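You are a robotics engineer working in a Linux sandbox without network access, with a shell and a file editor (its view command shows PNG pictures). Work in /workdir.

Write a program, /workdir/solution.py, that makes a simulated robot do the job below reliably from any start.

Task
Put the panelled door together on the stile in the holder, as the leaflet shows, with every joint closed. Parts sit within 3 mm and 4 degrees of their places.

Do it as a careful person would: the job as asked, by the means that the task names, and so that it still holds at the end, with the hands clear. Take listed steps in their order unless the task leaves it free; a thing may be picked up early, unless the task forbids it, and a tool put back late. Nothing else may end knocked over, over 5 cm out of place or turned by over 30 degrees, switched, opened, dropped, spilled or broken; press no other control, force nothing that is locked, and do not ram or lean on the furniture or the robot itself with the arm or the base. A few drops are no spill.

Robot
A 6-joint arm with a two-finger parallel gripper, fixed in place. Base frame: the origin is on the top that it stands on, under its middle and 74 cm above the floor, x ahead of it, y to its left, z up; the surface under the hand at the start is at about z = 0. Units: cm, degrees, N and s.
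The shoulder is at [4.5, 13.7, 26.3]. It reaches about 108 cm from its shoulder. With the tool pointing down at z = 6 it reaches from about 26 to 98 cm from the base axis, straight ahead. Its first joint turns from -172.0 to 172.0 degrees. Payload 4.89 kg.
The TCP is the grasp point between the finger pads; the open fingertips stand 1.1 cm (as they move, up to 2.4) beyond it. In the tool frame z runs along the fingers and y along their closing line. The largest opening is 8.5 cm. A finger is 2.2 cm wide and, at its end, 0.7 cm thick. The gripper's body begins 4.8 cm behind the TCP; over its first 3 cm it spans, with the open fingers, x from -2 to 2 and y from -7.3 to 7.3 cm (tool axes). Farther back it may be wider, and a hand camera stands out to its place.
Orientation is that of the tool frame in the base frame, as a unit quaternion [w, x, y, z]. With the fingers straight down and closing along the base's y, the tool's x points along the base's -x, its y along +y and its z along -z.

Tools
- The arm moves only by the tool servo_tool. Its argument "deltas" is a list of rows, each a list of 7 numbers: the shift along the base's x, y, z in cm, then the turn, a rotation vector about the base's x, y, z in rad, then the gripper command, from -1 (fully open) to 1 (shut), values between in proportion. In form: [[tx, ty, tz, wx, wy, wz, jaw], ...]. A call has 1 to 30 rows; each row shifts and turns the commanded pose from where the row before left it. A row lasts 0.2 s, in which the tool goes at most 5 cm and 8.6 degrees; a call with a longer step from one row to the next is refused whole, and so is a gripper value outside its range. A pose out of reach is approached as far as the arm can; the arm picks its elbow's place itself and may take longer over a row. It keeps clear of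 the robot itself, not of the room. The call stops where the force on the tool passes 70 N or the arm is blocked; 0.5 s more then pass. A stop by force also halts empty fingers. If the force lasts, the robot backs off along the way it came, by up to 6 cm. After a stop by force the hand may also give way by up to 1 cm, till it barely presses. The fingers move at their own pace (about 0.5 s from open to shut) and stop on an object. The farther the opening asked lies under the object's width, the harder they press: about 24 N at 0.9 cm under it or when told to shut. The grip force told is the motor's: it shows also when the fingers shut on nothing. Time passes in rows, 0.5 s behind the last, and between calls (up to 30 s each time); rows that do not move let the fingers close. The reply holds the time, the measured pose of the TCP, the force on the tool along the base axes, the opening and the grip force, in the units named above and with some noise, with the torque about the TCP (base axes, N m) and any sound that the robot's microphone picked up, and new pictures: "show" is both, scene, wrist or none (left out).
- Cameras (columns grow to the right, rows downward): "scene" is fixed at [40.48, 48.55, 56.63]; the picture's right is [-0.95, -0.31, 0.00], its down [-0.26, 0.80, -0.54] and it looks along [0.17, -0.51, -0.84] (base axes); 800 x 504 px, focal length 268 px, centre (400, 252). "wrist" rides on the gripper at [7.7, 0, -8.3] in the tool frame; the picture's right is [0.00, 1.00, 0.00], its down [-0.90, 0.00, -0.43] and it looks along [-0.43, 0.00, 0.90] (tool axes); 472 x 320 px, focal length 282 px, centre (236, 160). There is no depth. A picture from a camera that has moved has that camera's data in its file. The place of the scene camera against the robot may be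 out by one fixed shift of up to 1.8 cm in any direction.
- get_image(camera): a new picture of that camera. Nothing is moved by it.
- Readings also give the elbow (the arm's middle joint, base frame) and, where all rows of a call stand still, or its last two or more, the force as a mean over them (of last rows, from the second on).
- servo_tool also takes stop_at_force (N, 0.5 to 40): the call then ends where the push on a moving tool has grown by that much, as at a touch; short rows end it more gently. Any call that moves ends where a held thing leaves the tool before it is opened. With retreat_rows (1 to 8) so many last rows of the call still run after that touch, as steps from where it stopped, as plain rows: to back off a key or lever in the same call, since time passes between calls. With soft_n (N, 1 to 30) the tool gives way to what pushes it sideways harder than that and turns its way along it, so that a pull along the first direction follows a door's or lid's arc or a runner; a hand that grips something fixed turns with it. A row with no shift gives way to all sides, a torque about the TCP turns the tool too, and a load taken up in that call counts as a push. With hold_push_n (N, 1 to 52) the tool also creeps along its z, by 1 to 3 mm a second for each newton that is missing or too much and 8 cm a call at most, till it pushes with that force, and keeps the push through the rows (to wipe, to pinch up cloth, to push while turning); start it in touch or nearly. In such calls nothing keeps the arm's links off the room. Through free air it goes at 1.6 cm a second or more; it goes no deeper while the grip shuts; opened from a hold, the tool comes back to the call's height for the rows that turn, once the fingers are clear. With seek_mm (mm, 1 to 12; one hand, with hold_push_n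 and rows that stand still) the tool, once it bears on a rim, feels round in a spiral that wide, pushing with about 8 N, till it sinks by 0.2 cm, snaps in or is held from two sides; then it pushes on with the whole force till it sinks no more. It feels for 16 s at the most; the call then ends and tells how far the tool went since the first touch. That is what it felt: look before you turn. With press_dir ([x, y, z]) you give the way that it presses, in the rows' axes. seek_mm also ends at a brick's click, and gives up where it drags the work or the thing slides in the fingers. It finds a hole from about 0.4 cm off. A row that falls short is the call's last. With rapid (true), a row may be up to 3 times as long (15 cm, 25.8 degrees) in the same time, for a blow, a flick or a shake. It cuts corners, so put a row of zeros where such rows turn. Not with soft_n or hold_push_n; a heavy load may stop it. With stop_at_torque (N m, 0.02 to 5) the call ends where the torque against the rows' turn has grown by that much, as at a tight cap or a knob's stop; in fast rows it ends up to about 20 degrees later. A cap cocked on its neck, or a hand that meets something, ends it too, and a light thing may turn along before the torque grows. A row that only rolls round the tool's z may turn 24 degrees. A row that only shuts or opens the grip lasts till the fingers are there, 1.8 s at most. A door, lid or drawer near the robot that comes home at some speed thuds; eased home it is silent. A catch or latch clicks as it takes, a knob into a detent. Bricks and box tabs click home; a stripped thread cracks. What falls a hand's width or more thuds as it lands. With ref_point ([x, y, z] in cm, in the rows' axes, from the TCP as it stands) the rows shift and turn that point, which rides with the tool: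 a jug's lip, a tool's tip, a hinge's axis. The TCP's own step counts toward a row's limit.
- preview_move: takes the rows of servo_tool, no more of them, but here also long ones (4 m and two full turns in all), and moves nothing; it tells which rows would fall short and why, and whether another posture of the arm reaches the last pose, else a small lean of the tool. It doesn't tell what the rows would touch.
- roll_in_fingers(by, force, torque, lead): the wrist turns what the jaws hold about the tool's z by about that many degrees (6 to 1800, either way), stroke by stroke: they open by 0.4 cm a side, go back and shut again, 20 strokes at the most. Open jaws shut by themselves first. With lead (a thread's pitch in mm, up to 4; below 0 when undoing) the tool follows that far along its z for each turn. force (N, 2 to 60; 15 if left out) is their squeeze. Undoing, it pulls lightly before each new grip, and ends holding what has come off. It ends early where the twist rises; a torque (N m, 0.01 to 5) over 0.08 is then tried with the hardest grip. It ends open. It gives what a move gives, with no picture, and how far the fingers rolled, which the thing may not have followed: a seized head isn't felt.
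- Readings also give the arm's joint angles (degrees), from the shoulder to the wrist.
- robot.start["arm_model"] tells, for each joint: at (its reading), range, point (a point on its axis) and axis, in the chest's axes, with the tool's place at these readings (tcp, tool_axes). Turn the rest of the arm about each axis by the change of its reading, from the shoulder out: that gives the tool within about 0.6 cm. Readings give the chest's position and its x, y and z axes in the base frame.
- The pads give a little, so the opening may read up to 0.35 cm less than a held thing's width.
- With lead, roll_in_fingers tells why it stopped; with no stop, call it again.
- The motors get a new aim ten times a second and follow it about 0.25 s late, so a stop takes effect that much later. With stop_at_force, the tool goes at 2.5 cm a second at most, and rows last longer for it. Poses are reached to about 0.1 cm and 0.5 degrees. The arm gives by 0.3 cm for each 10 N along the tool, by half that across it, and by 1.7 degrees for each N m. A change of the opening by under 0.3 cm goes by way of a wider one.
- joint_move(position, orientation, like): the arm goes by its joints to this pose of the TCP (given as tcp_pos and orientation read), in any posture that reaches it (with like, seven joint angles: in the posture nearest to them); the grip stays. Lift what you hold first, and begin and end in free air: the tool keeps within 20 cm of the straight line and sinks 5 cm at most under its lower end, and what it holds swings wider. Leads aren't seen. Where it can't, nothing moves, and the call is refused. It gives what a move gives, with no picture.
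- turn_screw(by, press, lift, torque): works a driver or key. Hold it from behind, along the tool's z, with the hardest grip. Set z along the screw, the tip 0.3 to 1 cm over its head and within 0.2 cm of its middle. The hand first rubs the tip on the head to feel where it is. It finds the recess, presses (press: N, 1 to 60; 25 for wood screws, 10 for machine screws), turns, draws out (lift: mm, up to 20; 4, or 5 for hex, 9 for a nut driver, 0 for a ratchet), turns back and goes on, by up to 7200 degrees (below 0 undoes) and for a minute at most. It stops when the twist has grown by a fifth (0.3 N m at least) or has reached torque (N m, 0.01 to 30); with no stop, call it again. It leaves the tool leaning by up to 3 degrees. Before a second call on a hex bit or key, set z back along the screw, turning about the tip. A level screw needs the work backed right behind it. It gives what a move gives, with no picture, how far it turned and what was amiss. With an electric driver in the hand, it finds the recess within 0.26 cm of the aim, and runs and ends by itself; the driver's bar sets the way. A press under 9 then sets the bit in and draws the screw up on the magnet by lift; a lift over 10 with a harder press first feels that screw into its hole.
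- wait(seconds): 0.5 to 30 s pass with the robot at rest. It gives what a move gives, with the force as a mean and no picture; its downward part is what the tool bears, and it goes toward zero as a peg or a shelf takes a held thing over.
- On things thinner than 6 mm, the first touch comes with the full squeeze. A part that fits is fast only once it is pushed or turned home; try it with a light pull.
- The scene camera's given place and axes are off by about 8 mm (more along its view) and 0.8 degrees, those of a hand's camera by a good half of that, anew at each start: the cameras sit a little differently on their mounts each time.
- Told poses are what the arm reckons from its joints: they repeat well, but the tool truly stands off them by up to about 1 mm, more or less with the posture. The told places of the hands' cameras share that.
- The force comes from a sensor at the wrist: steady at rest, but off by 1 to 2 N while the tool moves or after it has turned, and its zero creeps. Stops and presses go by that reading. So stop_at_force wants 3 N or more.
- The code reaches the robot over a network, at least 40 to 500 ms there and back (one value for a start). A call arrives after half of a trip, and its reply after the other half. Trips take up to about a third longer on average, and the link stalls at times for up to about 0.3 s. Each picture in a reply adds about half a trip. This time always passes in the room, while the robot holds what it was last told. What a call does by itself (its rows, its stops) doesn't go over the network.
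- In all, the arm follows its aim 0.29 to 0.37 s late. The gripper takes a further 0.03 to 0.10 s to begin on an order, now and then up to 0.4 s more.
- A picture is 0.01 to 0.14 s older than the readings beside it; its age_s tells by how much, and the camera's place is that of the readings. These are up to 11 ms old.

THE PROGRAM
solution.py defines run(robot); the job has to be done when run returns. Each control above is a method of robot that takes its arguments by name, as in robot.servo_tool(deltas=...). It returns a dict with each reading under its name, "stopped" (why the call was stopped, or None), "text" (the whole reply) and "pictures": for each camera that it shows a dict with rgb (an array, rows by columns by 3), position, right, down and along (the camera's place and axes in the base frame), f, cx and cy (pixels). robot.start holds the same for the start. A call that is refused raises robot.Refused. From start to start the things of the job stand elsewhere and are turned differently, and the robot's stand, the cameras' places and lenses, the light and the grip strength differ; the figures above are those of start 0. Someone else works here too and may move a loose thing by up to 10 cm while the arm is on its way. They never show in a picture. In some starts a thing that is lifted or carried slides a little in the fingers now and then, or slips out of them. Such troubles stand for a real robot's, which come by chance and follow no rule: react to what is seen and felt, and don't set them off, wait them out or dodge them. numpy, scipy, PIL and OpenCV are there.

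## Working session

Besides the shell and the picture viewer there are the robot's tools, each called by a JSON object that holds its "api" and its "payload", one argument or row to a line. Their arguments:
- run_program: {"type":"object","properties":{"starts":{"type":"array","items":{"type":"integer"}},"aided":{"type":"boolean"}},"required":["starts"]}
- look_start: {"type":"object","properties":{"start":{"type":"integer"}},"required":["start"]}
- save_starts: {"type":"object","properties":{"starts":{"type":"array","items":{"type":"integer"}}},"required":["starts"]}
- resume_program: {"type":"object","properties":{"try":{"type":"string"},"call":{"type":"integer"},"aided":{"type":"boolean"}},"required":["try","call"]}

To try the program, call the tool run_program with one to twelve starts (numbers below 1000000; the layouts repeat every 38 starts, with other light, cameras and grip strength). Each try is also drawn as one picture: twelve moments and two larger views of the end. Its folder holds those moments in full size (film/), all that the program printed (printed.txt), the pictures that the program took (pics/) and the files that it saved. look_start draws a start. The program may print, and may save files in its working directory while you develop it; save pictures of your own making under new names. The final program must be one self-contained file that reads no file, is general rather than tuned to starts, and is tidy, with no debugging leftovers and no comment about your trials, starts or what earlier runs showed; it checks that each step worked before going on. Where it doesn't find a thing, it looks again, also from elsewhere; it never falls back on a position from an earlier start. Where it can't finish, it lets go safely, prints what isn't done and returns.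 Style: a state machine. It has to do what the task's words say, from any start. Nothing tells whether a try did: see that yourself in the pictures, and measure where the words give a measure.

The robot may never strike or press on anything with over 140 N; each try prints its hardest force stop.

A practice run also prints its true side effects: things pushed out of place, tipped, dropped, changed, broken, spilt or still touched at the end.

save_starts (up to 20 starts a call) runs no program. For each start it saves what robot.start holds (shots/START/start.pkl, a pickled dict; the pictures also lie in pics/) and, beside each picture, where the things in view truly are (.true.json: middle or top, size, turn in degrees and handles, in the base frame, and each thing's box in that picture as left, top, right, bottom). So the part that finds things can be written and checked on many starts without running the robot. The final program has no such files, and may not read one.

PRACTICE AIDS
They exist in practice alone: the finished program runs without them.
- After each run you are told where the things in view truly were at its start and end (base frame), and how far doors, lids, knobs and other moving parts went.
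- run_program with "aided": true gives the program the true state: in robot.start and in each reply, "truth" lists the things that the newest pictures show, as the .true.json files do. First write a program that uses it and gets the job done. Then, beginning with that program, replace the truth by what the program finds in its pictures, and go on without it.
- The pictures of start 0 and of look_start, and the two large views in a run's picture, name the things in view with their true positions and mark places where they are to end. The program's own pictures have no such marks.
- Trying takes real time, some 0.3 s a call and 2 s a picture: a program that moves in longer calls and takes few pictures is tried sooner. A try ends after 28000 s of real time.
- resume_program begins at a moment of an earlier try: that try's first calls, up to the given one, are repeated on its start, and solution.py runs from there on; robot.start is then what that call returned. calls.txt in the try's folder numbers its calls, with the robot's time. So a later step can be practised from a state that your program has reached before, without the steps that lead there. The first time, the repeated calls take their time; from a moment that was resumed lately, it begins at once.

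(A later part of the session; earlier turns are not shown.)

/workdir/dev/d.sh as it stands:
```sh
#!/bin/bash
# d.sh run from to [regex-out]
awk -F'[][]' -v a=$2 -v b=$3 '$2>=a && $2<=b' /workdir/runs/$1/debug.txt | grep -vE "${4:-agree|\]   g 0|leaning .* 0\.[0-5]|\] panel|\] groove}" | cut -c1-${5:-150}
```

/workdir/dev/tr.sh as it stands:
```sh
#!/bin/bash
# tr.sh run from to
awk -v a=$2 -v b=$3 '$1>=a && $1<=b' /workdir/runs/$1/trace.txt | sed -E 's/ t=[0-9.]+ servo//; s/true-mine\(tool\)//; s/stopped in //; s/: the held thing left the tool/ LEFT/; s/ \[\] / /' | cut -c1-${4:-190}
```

```bash
cd /workdir && cat src/j_join.py src/h_hand.py
```

```text
# ---------------------------------------------------------------------------------------------
# Making the joints, by touch
# ---------------------------------------------------------------------------------------------

TENON = 2.0
SLOT_DEPTH = HOLDER_TOP + 2 - SEAT
SLIDE = 2.0  # room left for a part that has slid in the fingers
CREEP, BACK_OFF = 0.12, 4


class Joiner:
    """Brings the held part into its place, the goal."""

    def __init__(self, hand, goal, posture=1):
        self.hand, self.arm, self.goal, self.posture = hand, hand.arm, goal, posture
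        self.along, self.through = hand.bench.holder[:3, :2].T

    @property
    def height(self):
        return self.arm.tool[2, 3]

    @property
    def beyond(self):
        """The direction through the door in which the fingers point."""
        return np.copysign(1, np.dot(self.hand.tool_for(self.goal)[:3, 2], self.through)) * self.through

    @property
    def outward(self):
        """The direction along the door that leads from its middle to the goal."""
        return np.copysign(1, np.dot(self.goal[:3, 3] - self.hand.bench.holder[:3, 3], self.along)) * self.along

    def hover(self, frame):
        self.hand.go(self.hand.tool_for(shifted(frame, UP)), self.posture)
        self.hand.settle(self.hand.tool_for(frame))
        debug_join(self, "hover", 0)

    def gauge(self, axis, torque, force):
        """A function that gives the upward force and the torque about an axis, as shares of these limits."""
        return lambda: np.array([self.arm.force[2] / force, np.dot(self.arm.torque, axis) / torque])

    def small_steps(self, *ends):
        """Tool poses from here through the ends, between which no point of the part moves far."""
        way, points = [self.arm.aim], self.hand.held.shape.at(self.hand.hold)[0].spheres()[:, :3]
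        for start, end in zip([self.arm.aim, *ends], ends):
            count = 1 + int(np.linalg.norm(apply(end, points) - apply(start, points), axis=1).max() / CREEP)
            way += [stepped(start, step_between(start, end) * (n + 1) / count) for n in range(count)]
        return way

    def advance(self, way, gauge):
        """Goes through tool poses till the load jumps. Returns the index of that pose, or 0 if the way was free."""
        loads = []
        for index, step in enumerate(way):
            self.hand.slide(step, rest=3)
            loads.append(gauge())
            force, torque = loads[-1] - np.mean(loads[-6:-2] or loads[:1], axis=0)
            debug_gauge(self, index, force, torque)
            if force > 1 or abs(torque) > 1:
                return index
        return 0

    def creep(self, shift, gauge):
        """Shifts the part till it bears on something, and goes one step back. Returns whether it met something."""
        way = self.small_steps(shifted(self.arm.aim, shift))
        index = self.advance(way, gauge)
        self.hand.slide(way[index - 1])
        debug_join(self, "crept", index)
        return index > 0

    def feel_in(self, ends, offsets, gauge):
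        """Moves the part on; wherever it bears on something, it backs off and tries the offsets in turn."""
        way, tried = self.small_steps(*ends), 0
        while tried < len(offsets):
            steps = [offsets[tried] @ step for step in way]
            index = self.advance(steps, gauge)
            if not index:
                debug_join(self, "felt in", tried)
                return
            got_further = tried > 0 and index > BACK_OFF + 2
            back = max(index - BACK_OFF, 0) if got_further or not tried else 0
            self.hand.slide(steps[back], rest=1)
            way, tried = (steps[back:], 1) if got_further else (way[back:], tried + 1)
        raise Trouble(f"the {self.hand.held.shape.name} does not find its way in")

    def rub(self, stride, count, dither):
        """Moves on stride by stride under a light push, to and fro against sticking. Returns how far the part dropped."""
        base, top = self.arm.aim, self.height
        for _ in range(count + 3):
            before, caught = self.height, top - self.height > 0.15
            self.arm.aim = base = shifted(base, (self.height - base[2, 3]) * UP)
            rows = [shifted(base, (not caught) * stride * n / 8 + dither * np.sin(n * np.pi / 4)) for n in range(1, 9)]
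            self.hand.check(self.arm.send(rows, hold_push_n=4, press_dir=[0, 0, -1]))
            base = rows[-1]
            if caught and before - self.height < 0.05:
                break
        debug_join(self, "rub", _)
        self.arm.relax()
        return top - self.height

    def seat(self):
        """Pushes the part down as far as it goes, giving way to the joint wherever it binds."""
        for _ in range(6):
            before = self.height
            self.hand.touch(-4 * UP, 9, pace=0.2)
            self.arm.relax()
            if before - self.height < 0.05:
                break
        debug_join(self, "seat", _)

    def first_stile(self):
        """One end goes in first, wiped across the slot till it drops; the rest follows like a scissor blade."""
        hand, foot = self.hand, self.goal[:3, 3] + 17.5 * self.along - 2 * UP
        tilted = shifted(turned(self.goal, self.through, 4.5, foot), 0.6 * self.through - SLIDE * self.along)
        self.hover(shifted(tilted, (SLOT_DEPTH + SLIDE) * UP))
        if not self.creep(-(SLIDE + 1) * UP, self.gauge(self.through, 7, 1.8)):
            raise Trouble("the stile does not meet the holder")
        start, rim = shifted(self.arm.aim, -0.6 * self.through), hand.carried[2, 3]
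        turns = [self.arm.aim] + [shifted(start, 0.35 * (-1) ** n * (n < 6) * self.through - 0.12 * n * UP) for n in range(7)]
        hand.check(self.arm.send([row for a, b in zip(turns, turns[1:]) for row in between(a, b, 0.1)]))
        hand.shift(-0.5 * UP, pace=CREEP)
        debug_join(self, "wiped", 0)
        if not hand.touch(2 * SLIDE * self.along, 8, pace=0.1):
            raise Trouble("the stile's end does not drop into the holder")
        debug_join(self, "wall", 0)
        hand.slide(turned(shifted(self.arm.aim, 0.08 * self.along), self.through, -4.5, foot + 0.6 * UP), pace=0.06)
        debug_join(self, "level", 0)
        self.seat()
        debug("sunk", rim - hand.carried[2, 3])
        if rim - hand.carried[2, 3] < SLOT_DEPTH + 0.4:
            raise Trouble("the stile does not sink into the holder")
        hand.release()

    def rail(self):
        """The tenon is set on a lip of the stile, rubbed across it into the groove, and along that into the mortise."""
        hand, beyond, inward = self.hand, self.beyond, -self.outward
        self.hover(shifted(self.goal, (TENON + 1.5) * UP + 0.6 * inward + 0.55 * beyond))
        above = self.arm.aim
        for tried in range(3):
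            if hand.touch(-2.1 * UP, 3) and self.height > above[2, 3] - 1.85:
                break
            hand.slide(shifted(above, -0.6 * tried * beyond))
            hand.shift(-0.6 * beyond)
        lip = self.height
        if not 0.4 < self.rub(-0.08 * beyond, 20, 0.25 * inward) < 1.3:
            raise Trouble("the rail does not find the groove")
        self.rub(-0.15 * inward, 7, 0.1 * inward)
        self.seat()
        if lip - self.height < TENON - 0.6:
            raise Trouble("the rail does not find the mortise")
        hand.release()

    def panel(self):
        """The panel passes between the rails' upper tenons and finds their grooves, one corner after the other."""
        hand, arm, outward = self.hand, self.arm, self.outward
        width, slope = 2 * hand.held.shape.boxes[0].half[0], np.cross(UP, outward)
        self.hover(shifted(self.goal, (12 + GROOVE_DEPTH + TENON + SLIDE) * UP))
        gauge = self.gauge(slope, 25, 1.6)
        self.feel_in([shifted(arm.aim, -(SLIDE + 0.5) * UP)], [pose(place=x * outward) for x in to_and_fro(0.25, 7)], gauge)
        inner_corner = self.goal[:3, 3] - width / 2 * outward + 7.5 * UP
        tilted = shifted(turned(arm.aim, slope, np.degrees(0.75 / width), inner_corner), 0.15 * outward)
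        upright = shifted(arm.aim, -(TENON + 0.75) * UP)
        offsets = [pose(place=y * self.through) for y in to_and_fro(0.13, 4)]
        offsets += [turned(np.eye(4), UP, np.degrees(y / width), self.goal[:3, 3]) for y in to_and_fro(0.15, 5)]
        self.feel_in([tilted, shifted(tilted, -(TENON + 0.1) * UP)], offsets, gauge)
        hand.slide(upright, pace=0.1)
        self.seat()
        hand.release(7)

    def closing_stile(self):
        """The groove is hung on the tenons one after the other, as deep as the finger under the stile allows."""
        hand, arm, beyond = self.hand, self.arm, self.beyond
        outward, slope = self.goal[:3, 0], np.cross(UP, self.goal[:3, 0])
        first, middle = apply(self.goal, [(END_MORTISE, 0, 0), (MIDDLE_MORTISE, 0, 0)])
        tilted = turned(shifted(self.goal, TENON * UP + SLIDE * outward), slope, 4.4, first)
        self.hover(shifted(tilted, 0.6 * UP - 0.75 * beyond))
        on_first = self.gauge(unit(np.cross(UP, first - arm.sensor)), 20, 4)
        if not self.creep(-1.1 * UP, on_first):
            hand.shift(0.5 * UP)
        hand.shift(0.25 * UP)
        self.feel_in([shifted(arm.aim, -0.65 * UP)], [pose(place=0.14 * n * beyond) for n in range(13)], on_first)
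        on_floor = self.creep(-0.9 * UP, on_first)
        hand.shift(0.15 * UP)
        if not (on_floor and self.creep(-(2 * SLIDE + 0.5) * outward, self.gauge(UP, 18, 4))):
            raise Trouble("the first tenon is not in the stile's groove")
        twists = [turned(np.eye(4), UP, twist, first) for twist in to_and_fro(0.6, 4)]
        self.feel_in([turned(arm.aim, slope, -2.4, first)], twists, self.gauge(level(first - arm.sensor), 14, 4))
        hand.shift(0.1 * UP)
        twists = [turned(np.eye(4), UP, twist, (first + middle) / 2) for twist in to_and_fro(0.35, 6)]
        self.feel_in([turned(arm.aim, slope, -2, first)], twists, self.gauge(arm.tool[:3, 2], 14, 8))
        hand.held = None
        arm.set_gap(hand.held_gap + 0.5)
        hand.shift(0.2 * UP, rest=4)
        hand.shift(-3.5 * beyond, pace=0.15)
        hand.slide(arm.aim @ pose(place=-3 * UP))

    def press(self, shape, x, start=4, force=15):
        """Presses on the top of the set part with shut fingertips. Returns how far it stands above its place there."""
        hand, arm = self.hand, self.arm
        top = apply(self.goal, x * EX) + max(part.half[2] for part in shape.boxes) * UP
        leans, sides = np.array(list(itertools.product(to_and_fro(15, 3), (1, -1)))).T
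        tools = np.array([pressing(top + start * UP, UP, side * self.along, lean, 0) for lean, side in zip(leans, sides)])
        arm.open_to(0)
        joints, room = hand.planner().rate_strokes(tools, [(2 - start) * UP])
        cost = np.where(room < 0, np.inf, np.abs(leans) / 4 + travel(arm.joints, joints) / 60 + strain(joints))
        if np.isinf(cost.min()):
            raise Trouble(f"the top of the {shape.name} is out of reach")
        above = tools[cost.argmin()]
        hand.go(above, np.sign(joints[cost.argmin(), 4]))
        hand.settle(above)
        hand.touch(-(start + 1.5) * UP, force, pace=0.2)
        excess = self.height - above[2, 3] + start
        debug("press", x, excess, leans[cost.argmin()])
        hand.slide(above)
        return excess

    def slant(self, shape, start, end):
        """By how many degrees the top of the set part rises from one point along it to another."""
        low, high = (self.press(shape, x, force=3) for x in (start, end))
        return np.degrees((high - low) / (end - start))

    def work_home(self, excess, slant, aside, depth, axis):
        """After a press that left the part standing high, aslant or aside: grips it from there, sets it right,
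        and feels to and fro for the spot where it drops into its joints."""
        hand, arm, way = self.hand, self.arm, self.goal[:3, :3] @ axis
        above = arm.aim
        arm.open_to(4.5)
        hand.shift((excess - depth - 4) * UP, pace=0.3, stop_at_force=6)
        arm.open_to(2.2)
        arm.open_to(0)
        lifted, resting = shifted(arm.aim, 0.3 * UP - aside * way), self.height
        lifted = turned(lifted, np.cross(UP, self.goal[:3, 0]), slant, lifted[:3, 3])
        hand.shift(0.3 * UP)
        hand.slide(lifted, pace=0.05)
        debug_pose(self, "levelled")
        for shift in to_and_fro(0.06, 4) + [0.03]:
            eased_off = shifted(lifted, shift * way)
            wiggle = [shifted(eased_off, 0.2 * np.sin(n * np.pi / 3) * np.cross(UP, way)) for n in range(13)]
            hand.check(arm.send([shifted(arm.aim, (lifted[2, 3] - arm.aim[2, 3]) * UP)] * 3 + wiggle))
            hand.touch(-0.9 * UP, 4)
            debug("  g probe", shift, resting - self.height)
            debug_pose(self, "probed")
            if resting - self.height > 0.3:
                break
        self.seat()
        arm.open_to(3.2)
        hand.slide(above, pace=1.0)


# ---------------------------------------------------------------------------------------------
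# The hand: looking, taking, carrying and letting go
# ---------------------------------------------------------------------------------------------

APPROACH = 7.5
TRIED_COST, UNREACHED_COST = 1.5, 6  # added to a grasp that has failed once


@dataclass
class Grasp:
    """The tool's pose and the side that it comes from, in a part's frame; and the part's width between the fingers."""
    pose: np.ndarray
    side: np.ndarray
    width: float
    cost: float

    @property
    def opening(self):
        return max(self.width + 1.0, 3.0)


@dataclass
class Plan:
    """How a part is taken and where it is set, with the arm's posture at both places."""
    grasp: Grasp
    goal: np.ndarray
    taking: int
    setting: int
    cost: float


def grasps_for(part, depths, leans, shifts):
    """Grasps from above across a part, the hand leaning along its length; the earlier choices are preferred."""
    up, length = part.up, part.length
    width = 2 * max(abs(np.cross(up, length) @ solid.half) for solid in part.shape.boxes)
    result = []
    for choices in itertools.product(enumerate(depths), enumerate(leans), enumerate(shifts)) if 0 < width < 5 else ():
        ranks, (depth, lean, shift) = zip(*choices)
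        cos, sin, _ = heading(lean)
        height = part.half_height - depth + fingertip(width) * cos + 1.1 * abs(sin)
        cost = sum(ranks) + 9 * ranks[0] + (shift / 3) ** 2
        for ahead in (length, -length):
            place = height * up + shift * length - 1.3 * sin * ahead
            result.append(Grasp(pose(axes_from(sin * ahead - cos * up, ahead), place), up, width, cost))
    return result


def pressing(point, up, ahead, lean, gap):
    """The tool pose in which the fingertips' lowest edge is at a point, with the hand leaning by so many degrees."""
    cos, sin, _ = heading(lean)
    return pose(axes_from(sin * ahead - cos * up, ahead), point) @ pose(place=(1.1 * np.sign(lean), 0, -fingertip(gap)))


class Hand:
    def __init__(self, robot, bench):
        self.robot, self.bench, self.arm = robot, bench, Arm(robot)
        self.mount = np.eye(4)
        self.held = None
        self.hold = np.eye(4)
        self.held_gap = 0.0
        self.tried = []

    def planner(self, gap=None, without=None, loaded=True):
        load = self.held.shape.at(self.hold) if self.held and loaded else ()
        return Planner(self.arm.kinematics, self.bench.obstacles(without), self.arm.gap if gap is None else gap, load)

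    def check(self, stopped):
        """Raises Trouble if the held part is gone or a move stopped short."""
        if self.held and abs(self.arm.gap - self.held_gap) > 0.5:
            name, self.held = self.held.shape.name, None
            raise Trouble(f"the {name} slipped out of the fingers")
        if stopped:
            raise Trouble(stopped)

    def go(self, goal, posture=1):
        """Takes the tool to a pose along a free path, which is planned afresh if the arm cannot follow it."""
        planner = self.planner()
        joints = planner.kinematics.solve(goal, posture)[0]
        for margin in (2.0, 3.5, 0.8):
            route = None if np.isnan(joints[0]) else planner.path(self.arm.joints, joints, margin)
            stopped = FELL_SHORT if route is None else self.arm.follow(route, pace=3.5 if self.held else 4.2)
            if stopped != FELL_SHORT:
                break
        self.check(stopped)

    def slide(self, goal, pace=1.5, **options):
        """A straight move that must not meet anything."""
        self.check(self.arm.line(goal, pace, **options))

    def shift(self, by, pace=1.5, **options):
        self.slide(shifted(self.arm.aim, by), pace, **options)

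    def touch(self, shift, force, pace=0.12):
        """A slow straight move that ends at a touch. Returns whether there was one."""
        touched = self.arm.touch(shift, force, pace)
        self.check(None)
        return touched

    def settle(self, goal):
        """Goes to a near pose in free air, and trims the command till the readings agree with it."""
        self.slide(goal, rest=1)
        for _ in range(2):
            error = step_between(self.arm.tool, goal)
            if np.linalg.norm(error[:3]) > 1 or np.linalg.norm(error[3:]) > 0.05:
                raise Trouble(FELL_SHORT)
            if np.linalg.norm(error[:3]) < 0.03 and np.linalg.norm(error[3:]) < 0.002:
                break
            self.slide(stepped(self.arm.aim, error), rest=1)

    def picture(self):
        tool, gap = self.arm.tool, self.arm.gap
        fingers = [box([0, side * (gap / 2 + 1), fingertip(gap) - 5], [1.2, 1, 5.1]).placed(tool) for side in (1, -1)]
        return View(self.robot.get_image(camera="wrist")["pictures"]["wrist"], self.mount, fingers + STAND)

    def look(self, points, eyes):
        """A wrist picture of all the points, from the first of the camera places that the arm can take, or None."""
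        points = np.asarray(points, float)
        aims = np.array(list(itertools.product(range(0, 360, 15), (0, -10, 10, -18, 18), (0, -14, 14))))
        turns = Rotation.from_euler("ZXY", aims, degrees=True).as_matrix()
        self.arm.open_to(FULL_GAP)
        planner = self.planner()
        for eye in eyes:
            cameras = np.tile(pose(place=eye), (len(aims), 1, 1))
            cameras[:, :3, :3] = axes_from(points.mean(0) - eye, heading(7)) @ turns
            local = np.einsum("nji,kj->nki", cameras[:, :3, :3], points - eye)
            x, y = np.abs(local[..., 0] / local[..., 2]), local[..., 1] / local[..., 2]
            framed = ((x < 0.8) & (np.abs(y) < 0.53) & ((y < 0.17) | (x < 0.29))).all(1)
            if not framed.any():
                continue
            tools = cameras[framed] @ inverse(CAMERA_IN_TOOL)
            joints, room = planner.rate(tools)
            cost = travel(self.arm.joints, joints) + np.abs(aims[framed, 1:]).sum(1) - 6 * np.minimum(room, 4)
            for index in sorted(np.flatnonzero(room > 1.5), key=cost.__getitem__)[:2]:
                if planner.path(self.arm.joints, joints[index]) is not None:
                    self.go(tools[index])
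                    return self.picture()
        return None

    def plan_transfer(self, part, grasps, goals, stroke, start=None):
        """The best Plan to take a part and to lower it over a stroke (from, to) above one of the goals, or None."""
        start = part.pose if start is None else start
        if not grasps or STAND[0].distance(apply(start, part.shape.filling[:, :3])).min() < 1:
            return None
        planner = self.planner(grasps[0].opening, without=part)
        picks = np.array([start @ grasp.pose for grasp in grasps])
        pick_joints, pick_room = planner.rate_strokes(picks, [APPROACH * UP, APPROACH * start[:3, :3] @ grasps[0].side])
        options = [(index, goal) for index in np.flatnonzero(pick_room >= 0) for goal in goals]
        if not options:
            return None
        chosen = [index for index, _ in options]
        places = np.array([shifted(goal, stroke[1] * UP) @ grasps[index].pose for index, goal in options])
        joints, room = planner.rate_strokes(places, [(stroke[0] - stroke[1]) * UP, -5 * places[:, :3, 2]])
        cost = np.array([grasps[index].cost for index in chosen]) + travel(pick_joints[chosen], joints) / 60
        cost += strain(joints) + strain(pick_joints[chosen])
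        for tried, extra in self.tried:
            cost += extra * (np.abs(picks[chosen] - tried)[:, :3] * [1, 1, 1, 0.01] < 0.1).all((1, 2))
        cost[(room < 0) | (places[:, 2, 2] > 0.05)] = np.inf
        best = cost.argmin()
        index, goal = options[best]
        plan = Plan(grasps[index], goal, np.sign(pick_joints[index, 4]), np.sign(joints[best, 4]), cost[best])
        return plan if np.isfinite(plan.cost) else None

    def take(self, part, plan):
        """Looks once more at a lying part from just above, grips it and lifts it."""
        grasp, lying = plan.grasp, part.shape in LIES and not part.askew
        up = part.pose[:3, :3] @ grasp.side
        above = shifted(part.pose @ grasp.pose, APPROACH * up)
        roomy = self.planner(FULL_GAP).rate(above, plan.taking)[1][0] > 1.5
        self.arm.open_to(FULL_GAP if lying and roomy else grasp.opening)
        self.tried.append((above, UNREACHED_COST))
        self.go(above, plan.taking)
        self.tried[-1] = (above, TRIED_COST)
        if lying:
            self.confirm(part, self.picture())
        goal = part.pose @ grasp.pose
        wide = part.askew and self.planner(grasp.opening + 2, part).rate(goal, plan.taking)[1][0] > 0
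        self.arm.open_to(grasp.opening + 2 * wide)
        self.settle(shifted(goal, (2.5 if part.shape in LIES else 6) * up))
        self.shift(np.dot(goal[:3, 3] - self.arm.tool[:3, 3], up) * up, pace=0.3, stop_at_force=6)
        self.grip(part, grasp)

    def confirm(self, part, view):
        """Measures a part again in a picture; it must still be about where it was."""
        frame, support, _ = fit([view], part.shape, part.pose, screens=self.bench.solids(part))
        debug("look at", part.shape.name, support, step_between(part.pose, frame) * [1, 1, 1, 57, 57, 57])
        if support < (0.68 if part.shape is RAIL else 0.5):
            raise Trouble(f"the {part.shape.name} is no longer where it was seen")
        part.pose = frame

    def grip(self, part, grasp):
        """Shuts the fingers on the part between them and lifts it."""
        self.arm.open_to(grasp.width + 0.1)
        self.arm.open_to(0)
        debug("gripped", self.arm.gap)
        if not -0.5 < self.arm.gap - grasp.width < 0.25:
            raise Trouble(f"the fingers did not close on the {part.shape.name}")
        error = step_between(inverse(grasp.pose), inverse(self.arm.tool) @ part.pose)
        self.hold = stepped(inverse(grasp.pose), error * [1, 0, 1, 0, 1, 0])
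        self.held, self.held_gap = part, self.arm.gap
        self.bench.loose.remove(part)
        self.shift(2 * UP, pace=0.5)
        self.shift((APPROACH - 2) * UP)

    @property
    def carried(self):
        """The pose of the held part."""
        return self.arm.tool @ self.hold

    def tool_for(self, frame):
        """The tool pose that gives the held part this pose."""
        return frame @ inverse(self.hold)

    def lay(self, frame):
        """Sets the held part down on the bench or in the rack."""
        tool = self.tool_for(frame)
        joints, _ = self.planner(loaded=False).rate_strokes(tool[None], [APPROACH * UP])
        self.go(shifted(tool, APPROACH * UP), -1 if joints[0, 4] < 0 else 1)
        self.settle(shifted(tool, 3.5 * UP))
        self.touch(-5 * UP, 5, pace=0.2)
        self.release(APPROACH)

    def release(self, back=5.0):
        """Opens the fingers a little and draws them back along their length."""
        self.held = None
        self.arm.open_to(self.held_gap + 1.2)
        self.slide(self.arm.aim @ pose(place=-back * UP), pace=1.0)
```

```bash
cd /workdir && dev/d.sh 066_start113 293 480 'zzzz' 170 | head -70
```

```text
[293] panel short panel 0.73 0.93 6
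[293] == take short panel 9.31 -1.0 1.0 [-0.26,0,-0.97]
[302] gripped 1.41
[304] == join short panel
[310] hover 0 off [-0.04,0,16.8] [0.37,0.25,0.42] true [-0.27,0,16.75] 4
[311]   g 0 0 0.0 0.0 [-0.04,0,16.8] [0.37,0.25,0.42]
[312]   g 0 1 -0.1 -0.0 [-0.03,-0.01,16.68] [0.37,0.25,0.42]
[313]   g 0 2 0.2 0.0 [-0.06,-0.01,16.53] [0.37,0.25,0.42]
[314]   g 0 3 0.1 0.1 [-0.06,0.02,16.39] [0.37,0.25,0.42]
[315]   g 0 4 0.2 0.0 [-0.06,-0.03,16.26] [0.37,0.25,0.42]
[316]   g 0 5 -0.0 0.1 [-0.05,0,16.17] [0.37,0.25,0.42]
[317]   g 0 6 0.1 -0.0 [-0.05,-0.02,16.02] [0.37,0.25,0.42]
[318]   g 0 7 0.2 -0.0 [-0.01,-0.07,15.94] [0.37,0.25,0.42]
[319]   g 0 8 -0.0 -0.0 [0,-0.08,15.81] [0.37,0.25,0.42]
[320]   g 0 9 0.0 -0.1 [-0.03,-0.08,15.69] [0.37,0.25,0.42]
[321]   g 0 10 -0.1 -0.1 [-0.03,-0.08,15.53] [0.37,0.25,0.42]
[322]   g 0 11 -0.1 -0.0 [-0.05,-0.07,15.41] [0.37,0.25,0.42]
[323]   g 0 12 0.1 -0.1 [-0.03,-0.08,15.34] [0.37,0.25,0.42]
[324]   g 0 13 0.1 -0.1 [-0.04,-0.08,15.22] [0.37,0.25,0.42]
[325]   g 0 14 -0.0 0.0 [-0.05,-0.07,15.09] [0.37,0.25,0.42]
[326]   g 0 15 0.1 0.0 [-0.03,-0.07,14.93] [0.37,0.25,0.42]
[327]   g 0 16 -0.2 0.0 [-0.04,-0.08,14.8] [0.37,0.25,0.42]
[328]   g 0 17 -0.1 0.0 [-0.04,-0.08,14.77] [0.37,0.25,0.42]
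[329]   g 0 18 0.7 -0.2 [-0.03,-0.06,14.67] [0.37,0.41,0.42]
[330]   g 1 19 2.6 -0.7 [-0.01,-0.07,14.65] [0.37,0.41,0.42]
[332]   g 0 0 0.0 0.0 [-0.27,-0.07,14.93] [0.38,0.24,0.5]
[333]   g 0 1 -0.0 0.0 [-0.26,-0.08,14.86] [0.38,0.24,0.5]
[334]   g 0 2 0.4 -0.0 [-0.28,-0.09,14.75] [0.38,0.24,0.5]
[335]   g 1 3 1.6 -0.3 [-0.27,-0.06,14.69] [0.37,0.41,0.42]
[337]   g 0 0 0.0 0.0 [0.22,-0.06,14.97] [0.38,0.24,0.5]
[338]   g 0 1 0.2 0.2 [0.22,-0.06,14.85] [0.38,0.24,0.5]
[339]   g 0 2 0.1 0.1 [0.21,-0.06,14.72] [0.38,0.24,0.5]
[340]   g 1 3 1.1 -0.2 [0.2,-0.04,14.64] [0.37,0.41,0.42]
[342]   g 0 0 0.0 0.0 [-0.47,-0.04,14.94] [0.38,0.24,0.5]
[343]   g 0 1 0.0 0.0 [-0.48,-0.01,14.86] [0.38,0.24,0.5]
[344]   g 0 2 0.2 0.0 [-0.49,-0.02,14.75] [0.38,0.24,0.5]
[345]   g 1 3 2.0 -0.3 [-0.49,-0.02,14.7] [0.37,0.41,0.42]
[347]   g 0 0 0.0 0.0 [0.48,-0.04,14.95] [0.38,0.24,0.5]
[348]   g 0 1 0.0 -0.0 [0.48,-0.03,14.85] [0.38,0.24,0.5]
[349]   g 0 2 -0.1 -0.1 [0.47,-0.03,14.71] [0.38,0.24,0.5]
[350]   g 0 3 0.2 0.0 [0.45,-0.04,14.56] [0.38,0.24,0.5]
[351]   g 0 4 0.5 0.2 [0.47,-0.04,14.49] [0.38,0.24,0.5]
[352]   g 0 5 0.2 0.2 [0.48,-0.04,14.38] [0.38,0.24,0.5]
[353]   g 0 6 0.1 0.2 [0.48,-0.04,14.22] [0.38,0.24,0.5]
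[353] felt in 4 off [0.48,-0.04,14.22] [0.38,0.24,0.5] true [0.23,0,14.15] 4
[354]   g 0 0 0.0 0.0 [0.48,-0.04,14.22] [0.38,0.24,0.5]
[355]   g 0 1 -0.1 -0.1 [0.41,-0.09,14.19] [0.21,-0.41,0.44]
[356]   g 0 2 -0.3 -0.0 [0.36,0.02,14.16] [0.21,-0.41,0.44]
[357]   g 0 3 -0.2 -0.0 [0.32,-0.04,14.12] [0.46,-0.97,0.41]
[358]   g 0 4 0.1 0.0 [0.26,-0.1,14.09] [0.31,-1.63,0.51]
[359]   g 0 5 -0.1 0.0 [0.2,-0.03,14.05] [0.31,-1.63,0.51]
[360]   g 0 6 0.1 -0.0 [0.13,-0.05,14.01] [0.54,-2.04,0.4]
[361]   g 0 7 -0.0 -0.0 [0.04,-0.04,14.0] [0.05,-2.36,0.46]
[362]   g 0 8 -0.1 -0.1 [0.06,-0.03,13.97] [0.31,-2.77,0.51]
[363]   g 0 9 -0.1 0.0 [-0.06,0,13.94] [0.22,-3.51,0.44]
[364]   g 0 10 0.2 0.0 [-0.15,-0.06,13.88] [0.22,-3.51,0.44]
[365]   g 0 11 0.2 -0.0 [-0.12,-0.04,13.85] [0.47,-3.92,0.49]
[366]   g 0 12 -0.3 -0.0 [-0.25,-0.03,13.85] [-0.02,-4.23,0.47]
[367]   g 0 13 0.0 0.0 [-0.24,-0.05,13.78] [-0.02,-4.23,0.47]
[368]   g 0 14 0.4 0.0 [-0.24,-0.03,13.62] [-0.02,-4.23,0.47]
[369]   g 0 15 0.0 0.0 [-0.25,-0.04,13.5] [-0.02,-4.23,0.47]
[370]   g 0 16 0.1 -0.1 [-0.24,-0.03,13.37] [-0.02,-4.23,0.47]
[371]   g 0 17 0.2 -0.0 [-0.24,-0.03,13.22] [-0.02,-4.23,0.47]
[372]   g 0 18 0.1 -0.0 [-0.23,-0.03,13.18] [-0.02,-4.23,0.47]
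[373]   g 1 19 1.2 -0.1 [-0.23,-0.03,13.08] [0.06,-4.15,0.46]
[375]   g 0 0 0.0 0.0 [-0.27,0.05,13.51] [-0.02,-4.23,0.47]
[376]   g 0 1 0.2 -0.1 [-0.28,0.06,13.38] [-0.02,-4.23,0.47]
[377]   g 0 2 -0.1 -0.1 [-0.29,0.05,13.27] [-0.02,-4.23,0.47]
[378]   g 0 3 -0.1 -0.0 [-0.29,0.06,13.11] [-0.02,-4.23,0.47]
[379]   g 1 4 2.2 -0.2 [-0.22,0.06,13.09] [0.23,-4.48,0.52]
```

```bash
cd /workdir && cat dev/dbg.py | head -120; dev/d.sh 066_start113 379 830 '\]   g 0' 150 | head -90
```

```text
_L=[]; _R=[None]
def debug(*a):
    f=lambda v: str(np.round(np.asarray(v,float),2).tolist()).replace(', ',',').replace('-0.0,','0,').replace('0.0,','0,') if isinstance(v,(np.ndarray,float,np.floating)) else v
    _L.append(f"[{_R[0].n if _R[0] else 0}] "+' '.join(str(f(v)) for v in a))
    if _R[0] is None: print(_L[-1])
def _near(hand):
    T=_R[0].truth; c=hand.carried[:3,3]
    return min(T,key=lambda t:np.linalg.norm(c-t['centre'])) if T else None
def debug_truth(hand):
    t=_near(hand)
    if t: debug('  true-mine(tool)',(t['centre']-hand.carried[:3,3])@hand.arm.tool[:3,:3],t['yaw'],t['tilt'])
def debug_join(j,tag,v):
    e=step_between(j.goal,j.hand.carried); R=j.hand.bench.holder[:3,:3]; t=_near(j.hand)
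    debug(tag,v,'off',e[:3]@R,np.degrees(e[3:])@R,*(['true',(t['centre']-j.goal[:3,3])@R,t['tilt']] if t else []))
_SNAP={}
def _snap(job):
    b=job.bench; P=lambda p:(p.shape.name,{k:v for k,v in vars(p).items() if k!='shape'})
    return copy.deepcopy(dict(b={k:v for k,v in vars(b).items() if k not in ('loose','fitted')},loose=[P(p) for p in b.loose],fitted={k:P(p) for k,p in b.fitted.items()},mount=job.hand.mount,jaw=job.hand.arm.jaw,checked=job.checked,origins=job.origins))
def _restore(job,d):
    S={s.name:s for s in (RAIL,STILE,LONG_PANEL,SHORT_PANEL)}; P=lambda p:Part(S[p[0]],**p[1]); b=job.bench
    vars(b).update(d['b']); b.loose=[P(p) for p in d['loose']]; b.fitted={k:P(p) for k,p in d['fitted'].items()}; job.hand.mount=d['mount']; job.hand.arm.jaw=d['jaw']; job.checked=d.get('checked',set(b.fitted)); job.origins=d.get('origins',{})
class _Over(Exception): pass
def debug_state(job,state):
    if _R[0].last['clock']-_R[0].start['clock']>_LIMIT: raise _Over()
    if not job.hand.held: _SNAP[_R[0].n]=_snap(job)
    _R[0].job=job; _R[0].tag=state.__name__+' '+(job.step.name if job.step else ''); 
    debug('==',_R[0].tag,*([job.plan.cost,job.plan.taking,job.plan.setting,(job.plan.goal@job.plan.grasp.pose)[:3,2]@job.bench.holder[:3,:3]] if state.__name__=='take' else []))
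def debug_where(name):
    debug('  truth',*[(t['name'][:5],t['centre'],t['yaw'],t['tilt']) for t in _R[0].truth or [] if name in t['name'] and t['centre'][2]<10])
def _finish(robot):
    robot.save(); _pk.dump(_SNAP,open('snap.pkl','wb')); open('debug.txt','w').write('\n'.join(_L)+'\n')

_RESUME=None; _AT='choose'
def _begin(robot):
    robot=_R[0]=_Rec(robot); job=Job(robot); robot.job=job
    if _RESUME:
        import base64; _restore(job,_pk.loads(base64.b64decode(_RESUME))); job.find_holder=getattr(job,_AT)
    return robot,job

def debug_gauge(j,i,f,t):
    R=j.hand.bench.holder[:3,:3]; e=step_between(j.goal,j.hand.carried)
    debug('  g',int(f>1 or abs(t)>1),i,round(f,1),round(t,1),e[:3]@R,np.degrees(e[3:])@R)
_POSES=False; _LIMIT=2100
def debug_pose(j,tag):
    if not _POSES: return
    T=_R[0].get_image(camera='scene')['truth']; D=j.hand.bench.door
    debug('  ',tag,*[f"{t['name'][:2]}{apply(inverse(D),t['centre']).round(2).tolist()}t{t['tilt']}".replace(', ',',') for t in T if t['centre'][2]>9 and t['name'][:2] in('do','en','tw')])
[379]   g 1 4 2.2 -0.2 [-0.22,0.06,13.09] [0.23,-4.48,0.52]
[385]   g 1 4 1.7 -0.2 [-0.19,-0.15,13.1] [0.23,-4.48,0.52]
[391]   g 1 4 2.1 -0.2 [-0.21,0.26,13.09] [0.23,-4.48,0.52]
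[397]   g 1 4 2.4 -0.1 [-0.21,-0.3,13.11] [0.23,-4.48,0.52]
[403]   g 1 4 2.4 -0.2 [-0.19,0.34,13.11] [0.23,-4.48,0.52]
[409]   g 1 4 2.5 -0.1 [-0.21,-0.41,13.11] [0.23,-4.48,0.52]
[414]   g 1 3 1.3 -0.1 [-0.23,0.51,13.12] [0.23,-4.48,0.52]
[420]   g 1 4 2.5 -0.1 [-0.21,-0.53,13.09] [0.23,-4.48,0.52]
[426]   g 1 4 2.3 -0.1 [-0.19,-0.07,13.09] [0.23,-4.48,0.52]
[431]   g 1 3 1.5 -0.1 [-0.22,-0.08,13.11] [0.21,-4.56,1.01]
[437]   g 1 4 2.4 -0.3 [-0.2,-0.06,13.09] [0.16,-4.4,-0.61]
[442]   g 1 3 2.5 -0.0 [-0.24,-0.09,13.12] [0.32,-4.56,1.82]
[447]   g 1 3 1.6 0.0 [-0.25,-0.09,13.12] [0.11,-4.48,-1.59]
[452]   g 1 3 1.8 -0.1 [-0.21,-0.07,13.1] [0.39,-4.48,2.95]
[457]   g 1 3 2.1 -0.2 [-0.2,-0.08,13.1] [0.19,-4.48,-2.25]
[462]   g 1 3 2.5 0.2 [-0.27,-0.09,13.11] [0.2,-4.15,4.04]
[467]   g 1 3 2.5 0.2 [-0.22,-0.08,13.09] [-0.04,-4.24,-3.37]
[472]   g 1 3 2.6 0.2 [-0.26,-0.12,13.07] [0.31,-4.31,4.84]
[477]   g 1 3 2.1 0.1 [-0.25,-0.03,13.09] [0.08,-4.31,-4.28]
[478] TROUBLE the short panel does not find its way in
[478] == recover short panel
[489] == survey short panel
[495] panel short panel 0.73 0.89 6
[504] parts ('short panel', [20.5, 13.4, 8.5]) ('stile', [11.2, 43.3, 0.9])
[504] == choose short panel
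[508] panel short panel 0.69 0.91 6
[508] == take short panel 9.43 -1.0 1.0 [0,0,-1.0]
[514] press 0 0.11 45.0
[524] gripped 1.41
[526] == join short panel
[531] hover 0 off [-0.02,-0.03,16.75] [0.16,-0.24,-0.1] true [0.23,0,17.05] 3
[553]   g 1 21 1.3 0.2 [-0.04,-0.01,14.37] [0.24,-0.49,-0.1]
[559] felt in 1 off [-0.28,-0.03,14.38] [0.16,-0.41,-0.1] true [0.03,0,14.65] 3
[561]   g 1 1 1.2 0.1 [-0.3,0.02,14.31] [0.08,-0.81,-0.02]
[578]   g 1 15 1.4 -0.6 [-0.96,0.08,13.58] [0,-4.94,-0.18]
[584]   g 1 4 2.1 0.4 [-0.9,0.23,13.57] [0,-5.27,-0.18]
[589]   g 1 3 1.8 0.2 [-0.93,0.01,13.62] [0.17,-4.78,-0.18]
[594]   g 1 3 1.3 0.3 [-0.96,0.37,13.64] [0.09,-4.7,-0.18]
[599]   g 1 3 1.7 0.4 [-0.9,-0.13,13.6] [0.09,-4.7,-0.18]
[608]   g 1 7 2.2 0.1 [-0.91,0.52,13.16] [0.17,-4.46,-0.18]
[613]   g 1 3 1.3 0.1 [-0.95,0.64,13.16] [0.17,-4.46,-0.18]
[619]   g 1 4 2.4 0.0 [-0.93,0.4,13.16] [0.17,-4.46,-0.18]
[624]   g 1 3 1.0 0.1 [-0.9,0.8,13.16] [0.17,-4.46,-0.18]
[630]   g 1 4 2.1 0.1 [-0.91,0.27,13.16] [0.17,-4.46,-0.18]
[635]   g 1 3 1.9 0.2 [-0.9,0.89,13.16] [0.17,-4.46,-0.18]
[640]   g 1 3 1.8 0.2 [-0.91,0.13,13.14] [0.17,-4.46,-0.18]
[645]   g 1 3 2.0 0.3 [-0.94,1.07,13.17] [0.17,-4.46,-0.18]
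[650]   g 1 3 2.3 0.3 [-0.92,-0.02,13.17] [0.17,-4.46,-0.18]
[655]   g 1 3 1.4 0.2 [-0.95,0.46,13.14] [0,-4.46,-0.18]
[660]   g 1 3 2.2 0.1 [-0.95,0.49,13.16] [0.16,-4.46,0.79]
[665]   g 1 3 2.2 0.0 [-0.91,0.6,13.17] [0.25,-4.38,-0.67]
[670]   g 1 3 2.4 0.0 [-0.94,0.49,13.15] [0.32,-4.46,1.6]
[674]   g 1 2 1.2 0.0 [-0.91,0.53,13.17] [0.01,-4.46,-1.64]
[678]   g 1 2 1.3 0.2 [-0.89,0.46,13.17] [0.16,-4.46,2.9]
[682]   g 1 2 1.3 0.2 [-0.9,0.56,13.16] [0.09,-4.54,-2.78]
[686]   g 1 2 1.6 0.1 [-0.98,0.48,13.16] [0.08,-4.7,3.79]
[690]   g 1 2 2.0 0.2 [-0.91,0.59,13.16] [-0.15,-4.62,-3.35]
[694]   g 1 2 1.9 0.3 [-1.0,0.4,13.17] [0.16,-4.62,4.68]
[698]   g 1 2 2.2 0.2 [-0.9,0.56,13.16] [-0.23,-4.54,-4.32]
[699] TROUBLE the short panel does not find its way in
[699] == recover short panel
[709] == survey short panel
[715] panel short panel 0.74 0.9 6
[724] parts ('short panel', [20.5, 13.3, 8.5]) ('stile', [11.2, 43.3, 0.9])
[724] == choose short panel
[728] panel short panel 0.67 0.91 6
[728] == take short panel 9.44 -1.0 1.0 [0,0,-1.0]
[734] press 0 0.12 15.0
[745] gripped 1.41
[747] == join short panel
[752] hover 0 off [0.01,0.03,16.87] [0.32,-0.08,-0.34] true [-0.07,0.1,16.85] 0
[774] felt in 0 off [-0.03,0.06,14.27] [0.32,-0.08,-0.34] true [-0.17,0.1,14.25] 0
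[805] felt in 0 off [-0.68,-0.04,11.8] [-0.08,-4.22,-0.35] true [-0.77,0,11.75] 4
[814] seat 3 off [0.03,-0.04,0.14] [0.08,0,-0.34] true [-0.07,0,0.15] 0
[816] == press short panel
[822] press 0 0.13 0.0
[823] == accept short panel
[823] == choose short panel
[826] look at stile 0.97 [-0.15,0.21,0,0,0,-0.61]
[826] groove [11.02,43.5,0.9] 25 0.53
[826] mortise 0.32 [-0.23,-0.97,-0.0]
[828] look at stile 1.0 [0.16,-0.03,0,0,0,0.61]
[828] == take closing stile 6.62 1.0 1.0 [-0.62,-0.79,-0.0]
[830] look at stile 1.0 [-0.01,0,0,0,0,-0.0]
```

```bash
cd /workdir && for r in "300 311" "329 331" "352 354" "367 367" "372 374" "379 379" "476 488" "523 531" "553 553" "559 561" "577 579" "607 609"; do dev/tr.sh 066_start113 $r 200; done
```

```text
300 20 [6] p=[20.5,14.27,12.82] F=[-0.2,0.3,0.4] M=[-0.05,-0.03,0.02] g=3.04/0.0  
301 4 p=[20.5,14.27,12.82] F=[-0.1,0.1,0.7] M=[0.0,-0.02,0.01] g=1.55/0.1  
302 4 p=[20.51,14.27,12.82] F=[-0.2,0.7,1.1] M=[-0.04,-0.09,0.03] g=1.41/30.1  
303 5 p=[20.46,14.24,14.76] F=[0.2,-0.1,-1.8] M=[-0.01,0.01,-0.01] g=1.41/29.8  =[-0.11,0.07,-0.14] y-90.0 t0 z[3.7,17.2]
304 4 p=[20.48,14.27,20.33] F=[0.3,0.3,-1.6] M=[-0.06,0.04,-0.01] g=1.41/29.4  =[-0.07,-0.01,-0.16] y-90.0 t0 z[9.3,22.8]
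305 30 p=[36.5,58.16,50.74] F=[5.7,-2.5,1.9] M=[-0.46,-0.18,0.78] g=1.41/29.7  =[0.18,0.06,0.15] y6.0 t99 z[49.0,53.8]
306 30 p=[12.78,43.82,35.12] F=[3.7,-1.2,-1.5] M=[0.18,0.43,-0.09] g=1.41/29.6  =[0.25,-0.02,0.12] y-143.0 t35 z[24.0,39.1]
307 16 p=[24.96,37.94,33.16] F=[0.1,-0.6,-5.1] M=[0.0,0.07,-0.02] g=1.41/29.8  =[0.23,0.07,0.16] y-90.0 t4 z[21.6,35.7]
308 2 p=[25.06,37.81,32.19] F=[0.3,-0.6,-4.6] M=[0.05,0.08,-0.01] g=1.41/29.3  =[0.19,0.07,0.18] y-90.0 t4 z[20.7,34.8]
309 2 p=[24.88,37.86,32.28] F=[0.1,-0.3,-4.9] M=[0.0,0.06,-0.01] g=1.41/29.4  =[0.14,-0.01,0.16] y-90.0 t4 z[20.8,34.8]
310 2 p=[25.03,37.83,32.22] F=[0.3,-0.2,-5.0] M=[-0.05,0.09,-0.01] g=1.41/29.7  =[0.21,0.0,0.12] y-90.0 t4 z[20.7,34.8]
311 4 p=[25.03,37.83,32.22] F=[0.6,-0.3,-4.7] M=[-0.01,0.13,-0.02] g=1.41/29.9  =[0.21,0.0,0.12] y-90.0 t4 z[20.7,34.8]
329 4 p=[25.09,37.85,30.09] F=[0.6,-0.2,-3.8] M=[-0.03,0.12,-0.03] g=1.41/30.0  =[0.2,0.06,0.19] y-90.0 t4 z[18.6,32.7]
330 4 p=[25.1,37.87,30.07] F=[0.4,0.2,-0.4] M=[-0.1,0.11,-0.02] g=1.41/29.8  =[0.22,-0.03,0.17] y-90.0 t4 z[18.5,32.7]
331 2 p=[25.08,37.82,30.39] F=[0.8,-0.8,-5.4] M=[0.04,0.16,-0.05] g=1.41/29.6  =[0.18,0.05,0.18] y-90.0 t4 z[18.9,33.0]
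352 4 p=[25.07,38.35,29.8] F=[0.8,-0.1,-4.9] M=[-0.01,0.15,-0.04] g=1.41/29.5  =[0.21,0.04,0.2] y-90.0 t4 z[18.3,32.4]
353 4 p=[25.07,38.35,29.64] F=[0.8,0.0,-4.6] M=[-0.01,0.14,-0.03] g=1.41/30.4  =[0.22,0.05,0.14] y-90.0 t4 z[18.1,32.3]
354 4 p=[25.07,38.35,29.64] F=[0.7,0.0,-4.9] M=[-0.02,0.14,-0.03] g=1.41/29.4  =[0.22,0.05,0.14] y-90.0 t4 z[18.1,32.3]
367 4 p=[25.05,37.29,29.22] F=[0.4,0.2,-4.7] M=[-0.01,0.1,0.0] g=1.41/29.3  =[0.2,0.06,0.18] y-90.0 t0 z[17.9,31.5]
372 4 p=[25.03,37.3,28.62] F=[0.6,-0.6,-4.5] M=[0.09,0.13,0.0] g=1.41/29.7  =[0.21,0.04,0.18] y-90.0 t0 z[17.3,30.9]
373 4 p=[25.03,37.3,28.52] F=[0.5,0.1,-2.6] M=[0.02,0.13,-0.01] g=1.41/30.0  =[0.21,0.03,0.18] y-90.0 t0 z[17.3,30.8]
374 2 p=[25.03,37.29,28.91] F=[0.2,0.4,-4.7] M=[-0.04,0.06,-0.02] g=1.41/29.7  =[0.21,0.04,0.17] y-90.0 t0 z[17.6,31.2]
379 4 p=[24.96,37.29,28.53] F=[0.7,1.5,-0.2] M=[-0.13,0.11,-0.01] g=1.41/29.9  =[0.22,0.05,0.19] y-90.0 t1 z[17.2,30.9]
476 4 p=[25.04,37.24,28.55] F=[1.0,0.2,-3.5] M=[0.03,0.21,-0.04] g=1.41/30.2  =[0.18,0.01,0.1] y-94.0 t1 z[17.3,30.9]
477 4 p=[25.05,37.27,28.53] F=[0.9,0.5,-1.1] M=[0.05,0.21,-0.05] g=1.41/29.3  =[0.21,0.01,0.09] y-94.0 t1 z[17.2,30.9]
478 2 p=[25.04,37.26,28.7] F=[0.9,-0.5,-4.5] M=[0.07,0.18,-0.04] g=1.41/30.0  =[0.19,0.01,0.16] y-94.0 t1 z[17.4,31.0]
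479 8 [2] p=[25.05,37.27,28.71] F=[0.0,0.3,-1.2] M=[-0.02,0.01,-0.01] g=1.41/29.3  =[0.2,0.02,0.17] y-94.0 t1 z[17.4,31.0]
480 14 p=[25.06,37.24,35.46] F=[0.0,0.0,-1.7] M=[-0.02,-0.01,-0.01] g=1.41/29.9  =[0.19,0.03,0.11] y-94.0 t1 z[24.2,37.8]
481 30 p=[24.89,49.02,46.67] F=[5.7,-1.3,6.0] M=[-1.11,-0.32,0.75] g=1.41/29.8  =[0.15,-0.06,0.1] y173.0 t84 z[41.1,51.7]
482 30 p=[33.81,26.34,21.35] F=[2.0,-0.1,5.0] M=[-0.33,0.61,0.1] g=1.41/29.9  =[0.19,0.04,0.12] y-43.0 t34 z[11.4,23.8]
483 16 p=[20.52,14.18,20.34] F=[-0.4,0.4,2.9] M=[0.01,-0.1,0.03] g=1.41/29.7  =[0.18,0.01,0.12] y-90.0 t4 z[8.9,22.9]
484 4 p=[20.53,14.26,16.31] F=[-1.2,0.3,2.4] M=[0.02,-0.24,0.05] g=1.41/29.6  =[0.17,0.02,0.09] y-90.0 t4 z[4.8,18.9]
485 2 p=[20.52,14.27,16.26] F=[-0.8,0.3,2.4] M=[0.02,-0.15,0.06] g=1.41/29.6  =[0.23,0.03,0.16] y-90.0 t4 z[4.8,18.9]
486 2 p=[20.48,14.31,16.4] F=[-0.6,0.2,2.1] M=[0.01,-0.13,0.03] g=1.41/30.7  =[0.14,0.1,0.07] y-90.0 t3 z[4.9,19.0]
487 26 [5] p=[20.48,14.29,13.28] F=[-0.7,0.3,1.0] M=[0.13,-0.18,0.01] g=1.41/29.9 ['row 19: force'] =[0.21,0.01,0.17] y-90.0 t3 z[1.8,15.8]
488 4 p=[20.49,14.29,13.28] F=[-0.1,0.4,0.4] M=[-0.05,-0.01,0.0] g=2.65/0.1  
523 4 p=[20.54,14.79,12.69] F=[0.5,-0.4,0.1] M=[0.07,0.06,-0.01] g=1.47/0.1  
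524 4 p=[20.54,14.79,12.69] F=[1.0,-0.2,0.4] M=[0.03,0.14,-0.01] g=1.41/30.5  
525 5 p=[20.56,14.8,14.7] F=[0.5,-0.2,-1.1] M=[0.04,0.07,-0.02] g=1.41/30.1  =[0.04,-0.07,-0.02] y-90.0 t0 z[3.8,17.3]
526 4 p=[20.49,14.82,20.21] F=[0.3,0.1,-1.4] M=[0.02,0.05,-0.02] g=1.41/29.9  =[0.02,0.01,-0.01] y-90.0 t0 z[9.3,22.8]
527 30 p=[9.25,54.18,47.35] F=[7.9,-0.4,1.6] M=[-0.35,-0.2,0.97] g=1.41/29.4  =[0.12,-0.02,0.0] y31.0 t96 z[45.5,49.7]
528 24 p=[24.97,36.1,32.97] F=[1.0,-0.1,-5.1] M=[0.07,0.22,0.01] g=1.41/29.5  =[-0.24,0.07,-0.24] y90.0 t3 z[22.2,36.1]
529 2 p=[25.03,35.99,32.0] F=[1.5,0.2,-4.5] M=[0.01,0.29,0.0] g=1.41/29.9  =[-0.28,0.04,-0.33] y90.0 t2 z[21.2,35.1]
530 2 p=[24.99,36.09,31.96] F=[1.7,0.7,-4.5] M=[-0.05,0.31,0.03] g=1.41/30.3  =[-0.28,-0.0,-0.27] y90.0 t2 z[21.2,35.1]
531 2 p=[25.04,35.99,31.92] F=[1.8,0.2,-4.4] M=[0.03,0.33,0.03] g=1.41/29.4  =[-0.25,0.03,-0.29] y90.0 t3 z[21.2,35.1]
553 4 p=[25.03,35.95,29.53] F=[1.4,-0.7,-2.1] M=[0.18,0.28,0.03] g=1.41/30.0  =[-0.28,0.02,-0.28] y90.0 t3 z[18.7,32.7]
559 4 p=[25.04,35.72,29.55] F=[1.4,-0.4,-2.9] M=[0.12,0.28,0.01] g=1.41/30.3  =[-0.31,0.03,-0.26] y90.0 t3 z[18.8,32.7]
560 4 p=[25.04,35.72,29.54] F=[1.6,-0.4,-3.0] M=[0.14,0.3,0.01] g=1.41/29.8  =[-0.31,0.03,-0.27] y90.0 t3 z[18.8,32.7]
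561 4 p=[24.99,35.67,29.47] F=[2.0,-0.8,-1.0] M=[0.21,0.32,0.0] g=1.41/29.9  =[-0.23,-0.01,-0.33] y90.0 t3 z[18.7,32.7]
577 4 p=[24.92,34.79,28.75] F=[1.0,-0.9,-0.4] M=[0.3,0.24,0.04] g=1.41/29.4  =[-0.35,0.03,-0.4] y90.0 t9 z[17.8,32.6]
578 4 p=[24.91,34.72,28.62] F=[1.2,-1.8,0.2] M=[0.29,0.24,0.04] g=1.41/30.2  =[-0.33,0.02,-0.43] y90.0 t10 z[17.6,32.5]
579 2 p=[24.81,34.83,28.88] F=[1.1,-0.7,-4.8] M=[0.19,0.25,0.02] g=1.41/29.9  =[-0.37,0.01,-0.4] y90.0 t9 z[17.9,32.7]
607 4 p=[24.48,34.81,28.22] F=[1.7,-0.2,-3.0] M=[0.1,0.33,0.03] g=1.41/29.9  =[-0.35,0.08,-0.34] y90.0 t10 z[17.2,32.1]
608 4 p=[24.49,34.8,28.21] F=[1.2,0.2,-0.6] M=[0.02,0.31,0.03] g=1.41/29.6  =[-0.37,-0.01,-0.36] y90.0 t10 z[17.2,32.1]
609 2 p=[24.48,34.79,28.5] F=[1.6,-0.3,-4.6] M=[0.13,0.31,0.01] g=1.41/29.7  =[-0.38,0.08,-0.46] y90.0 t10 z[17.5,32.4]
```

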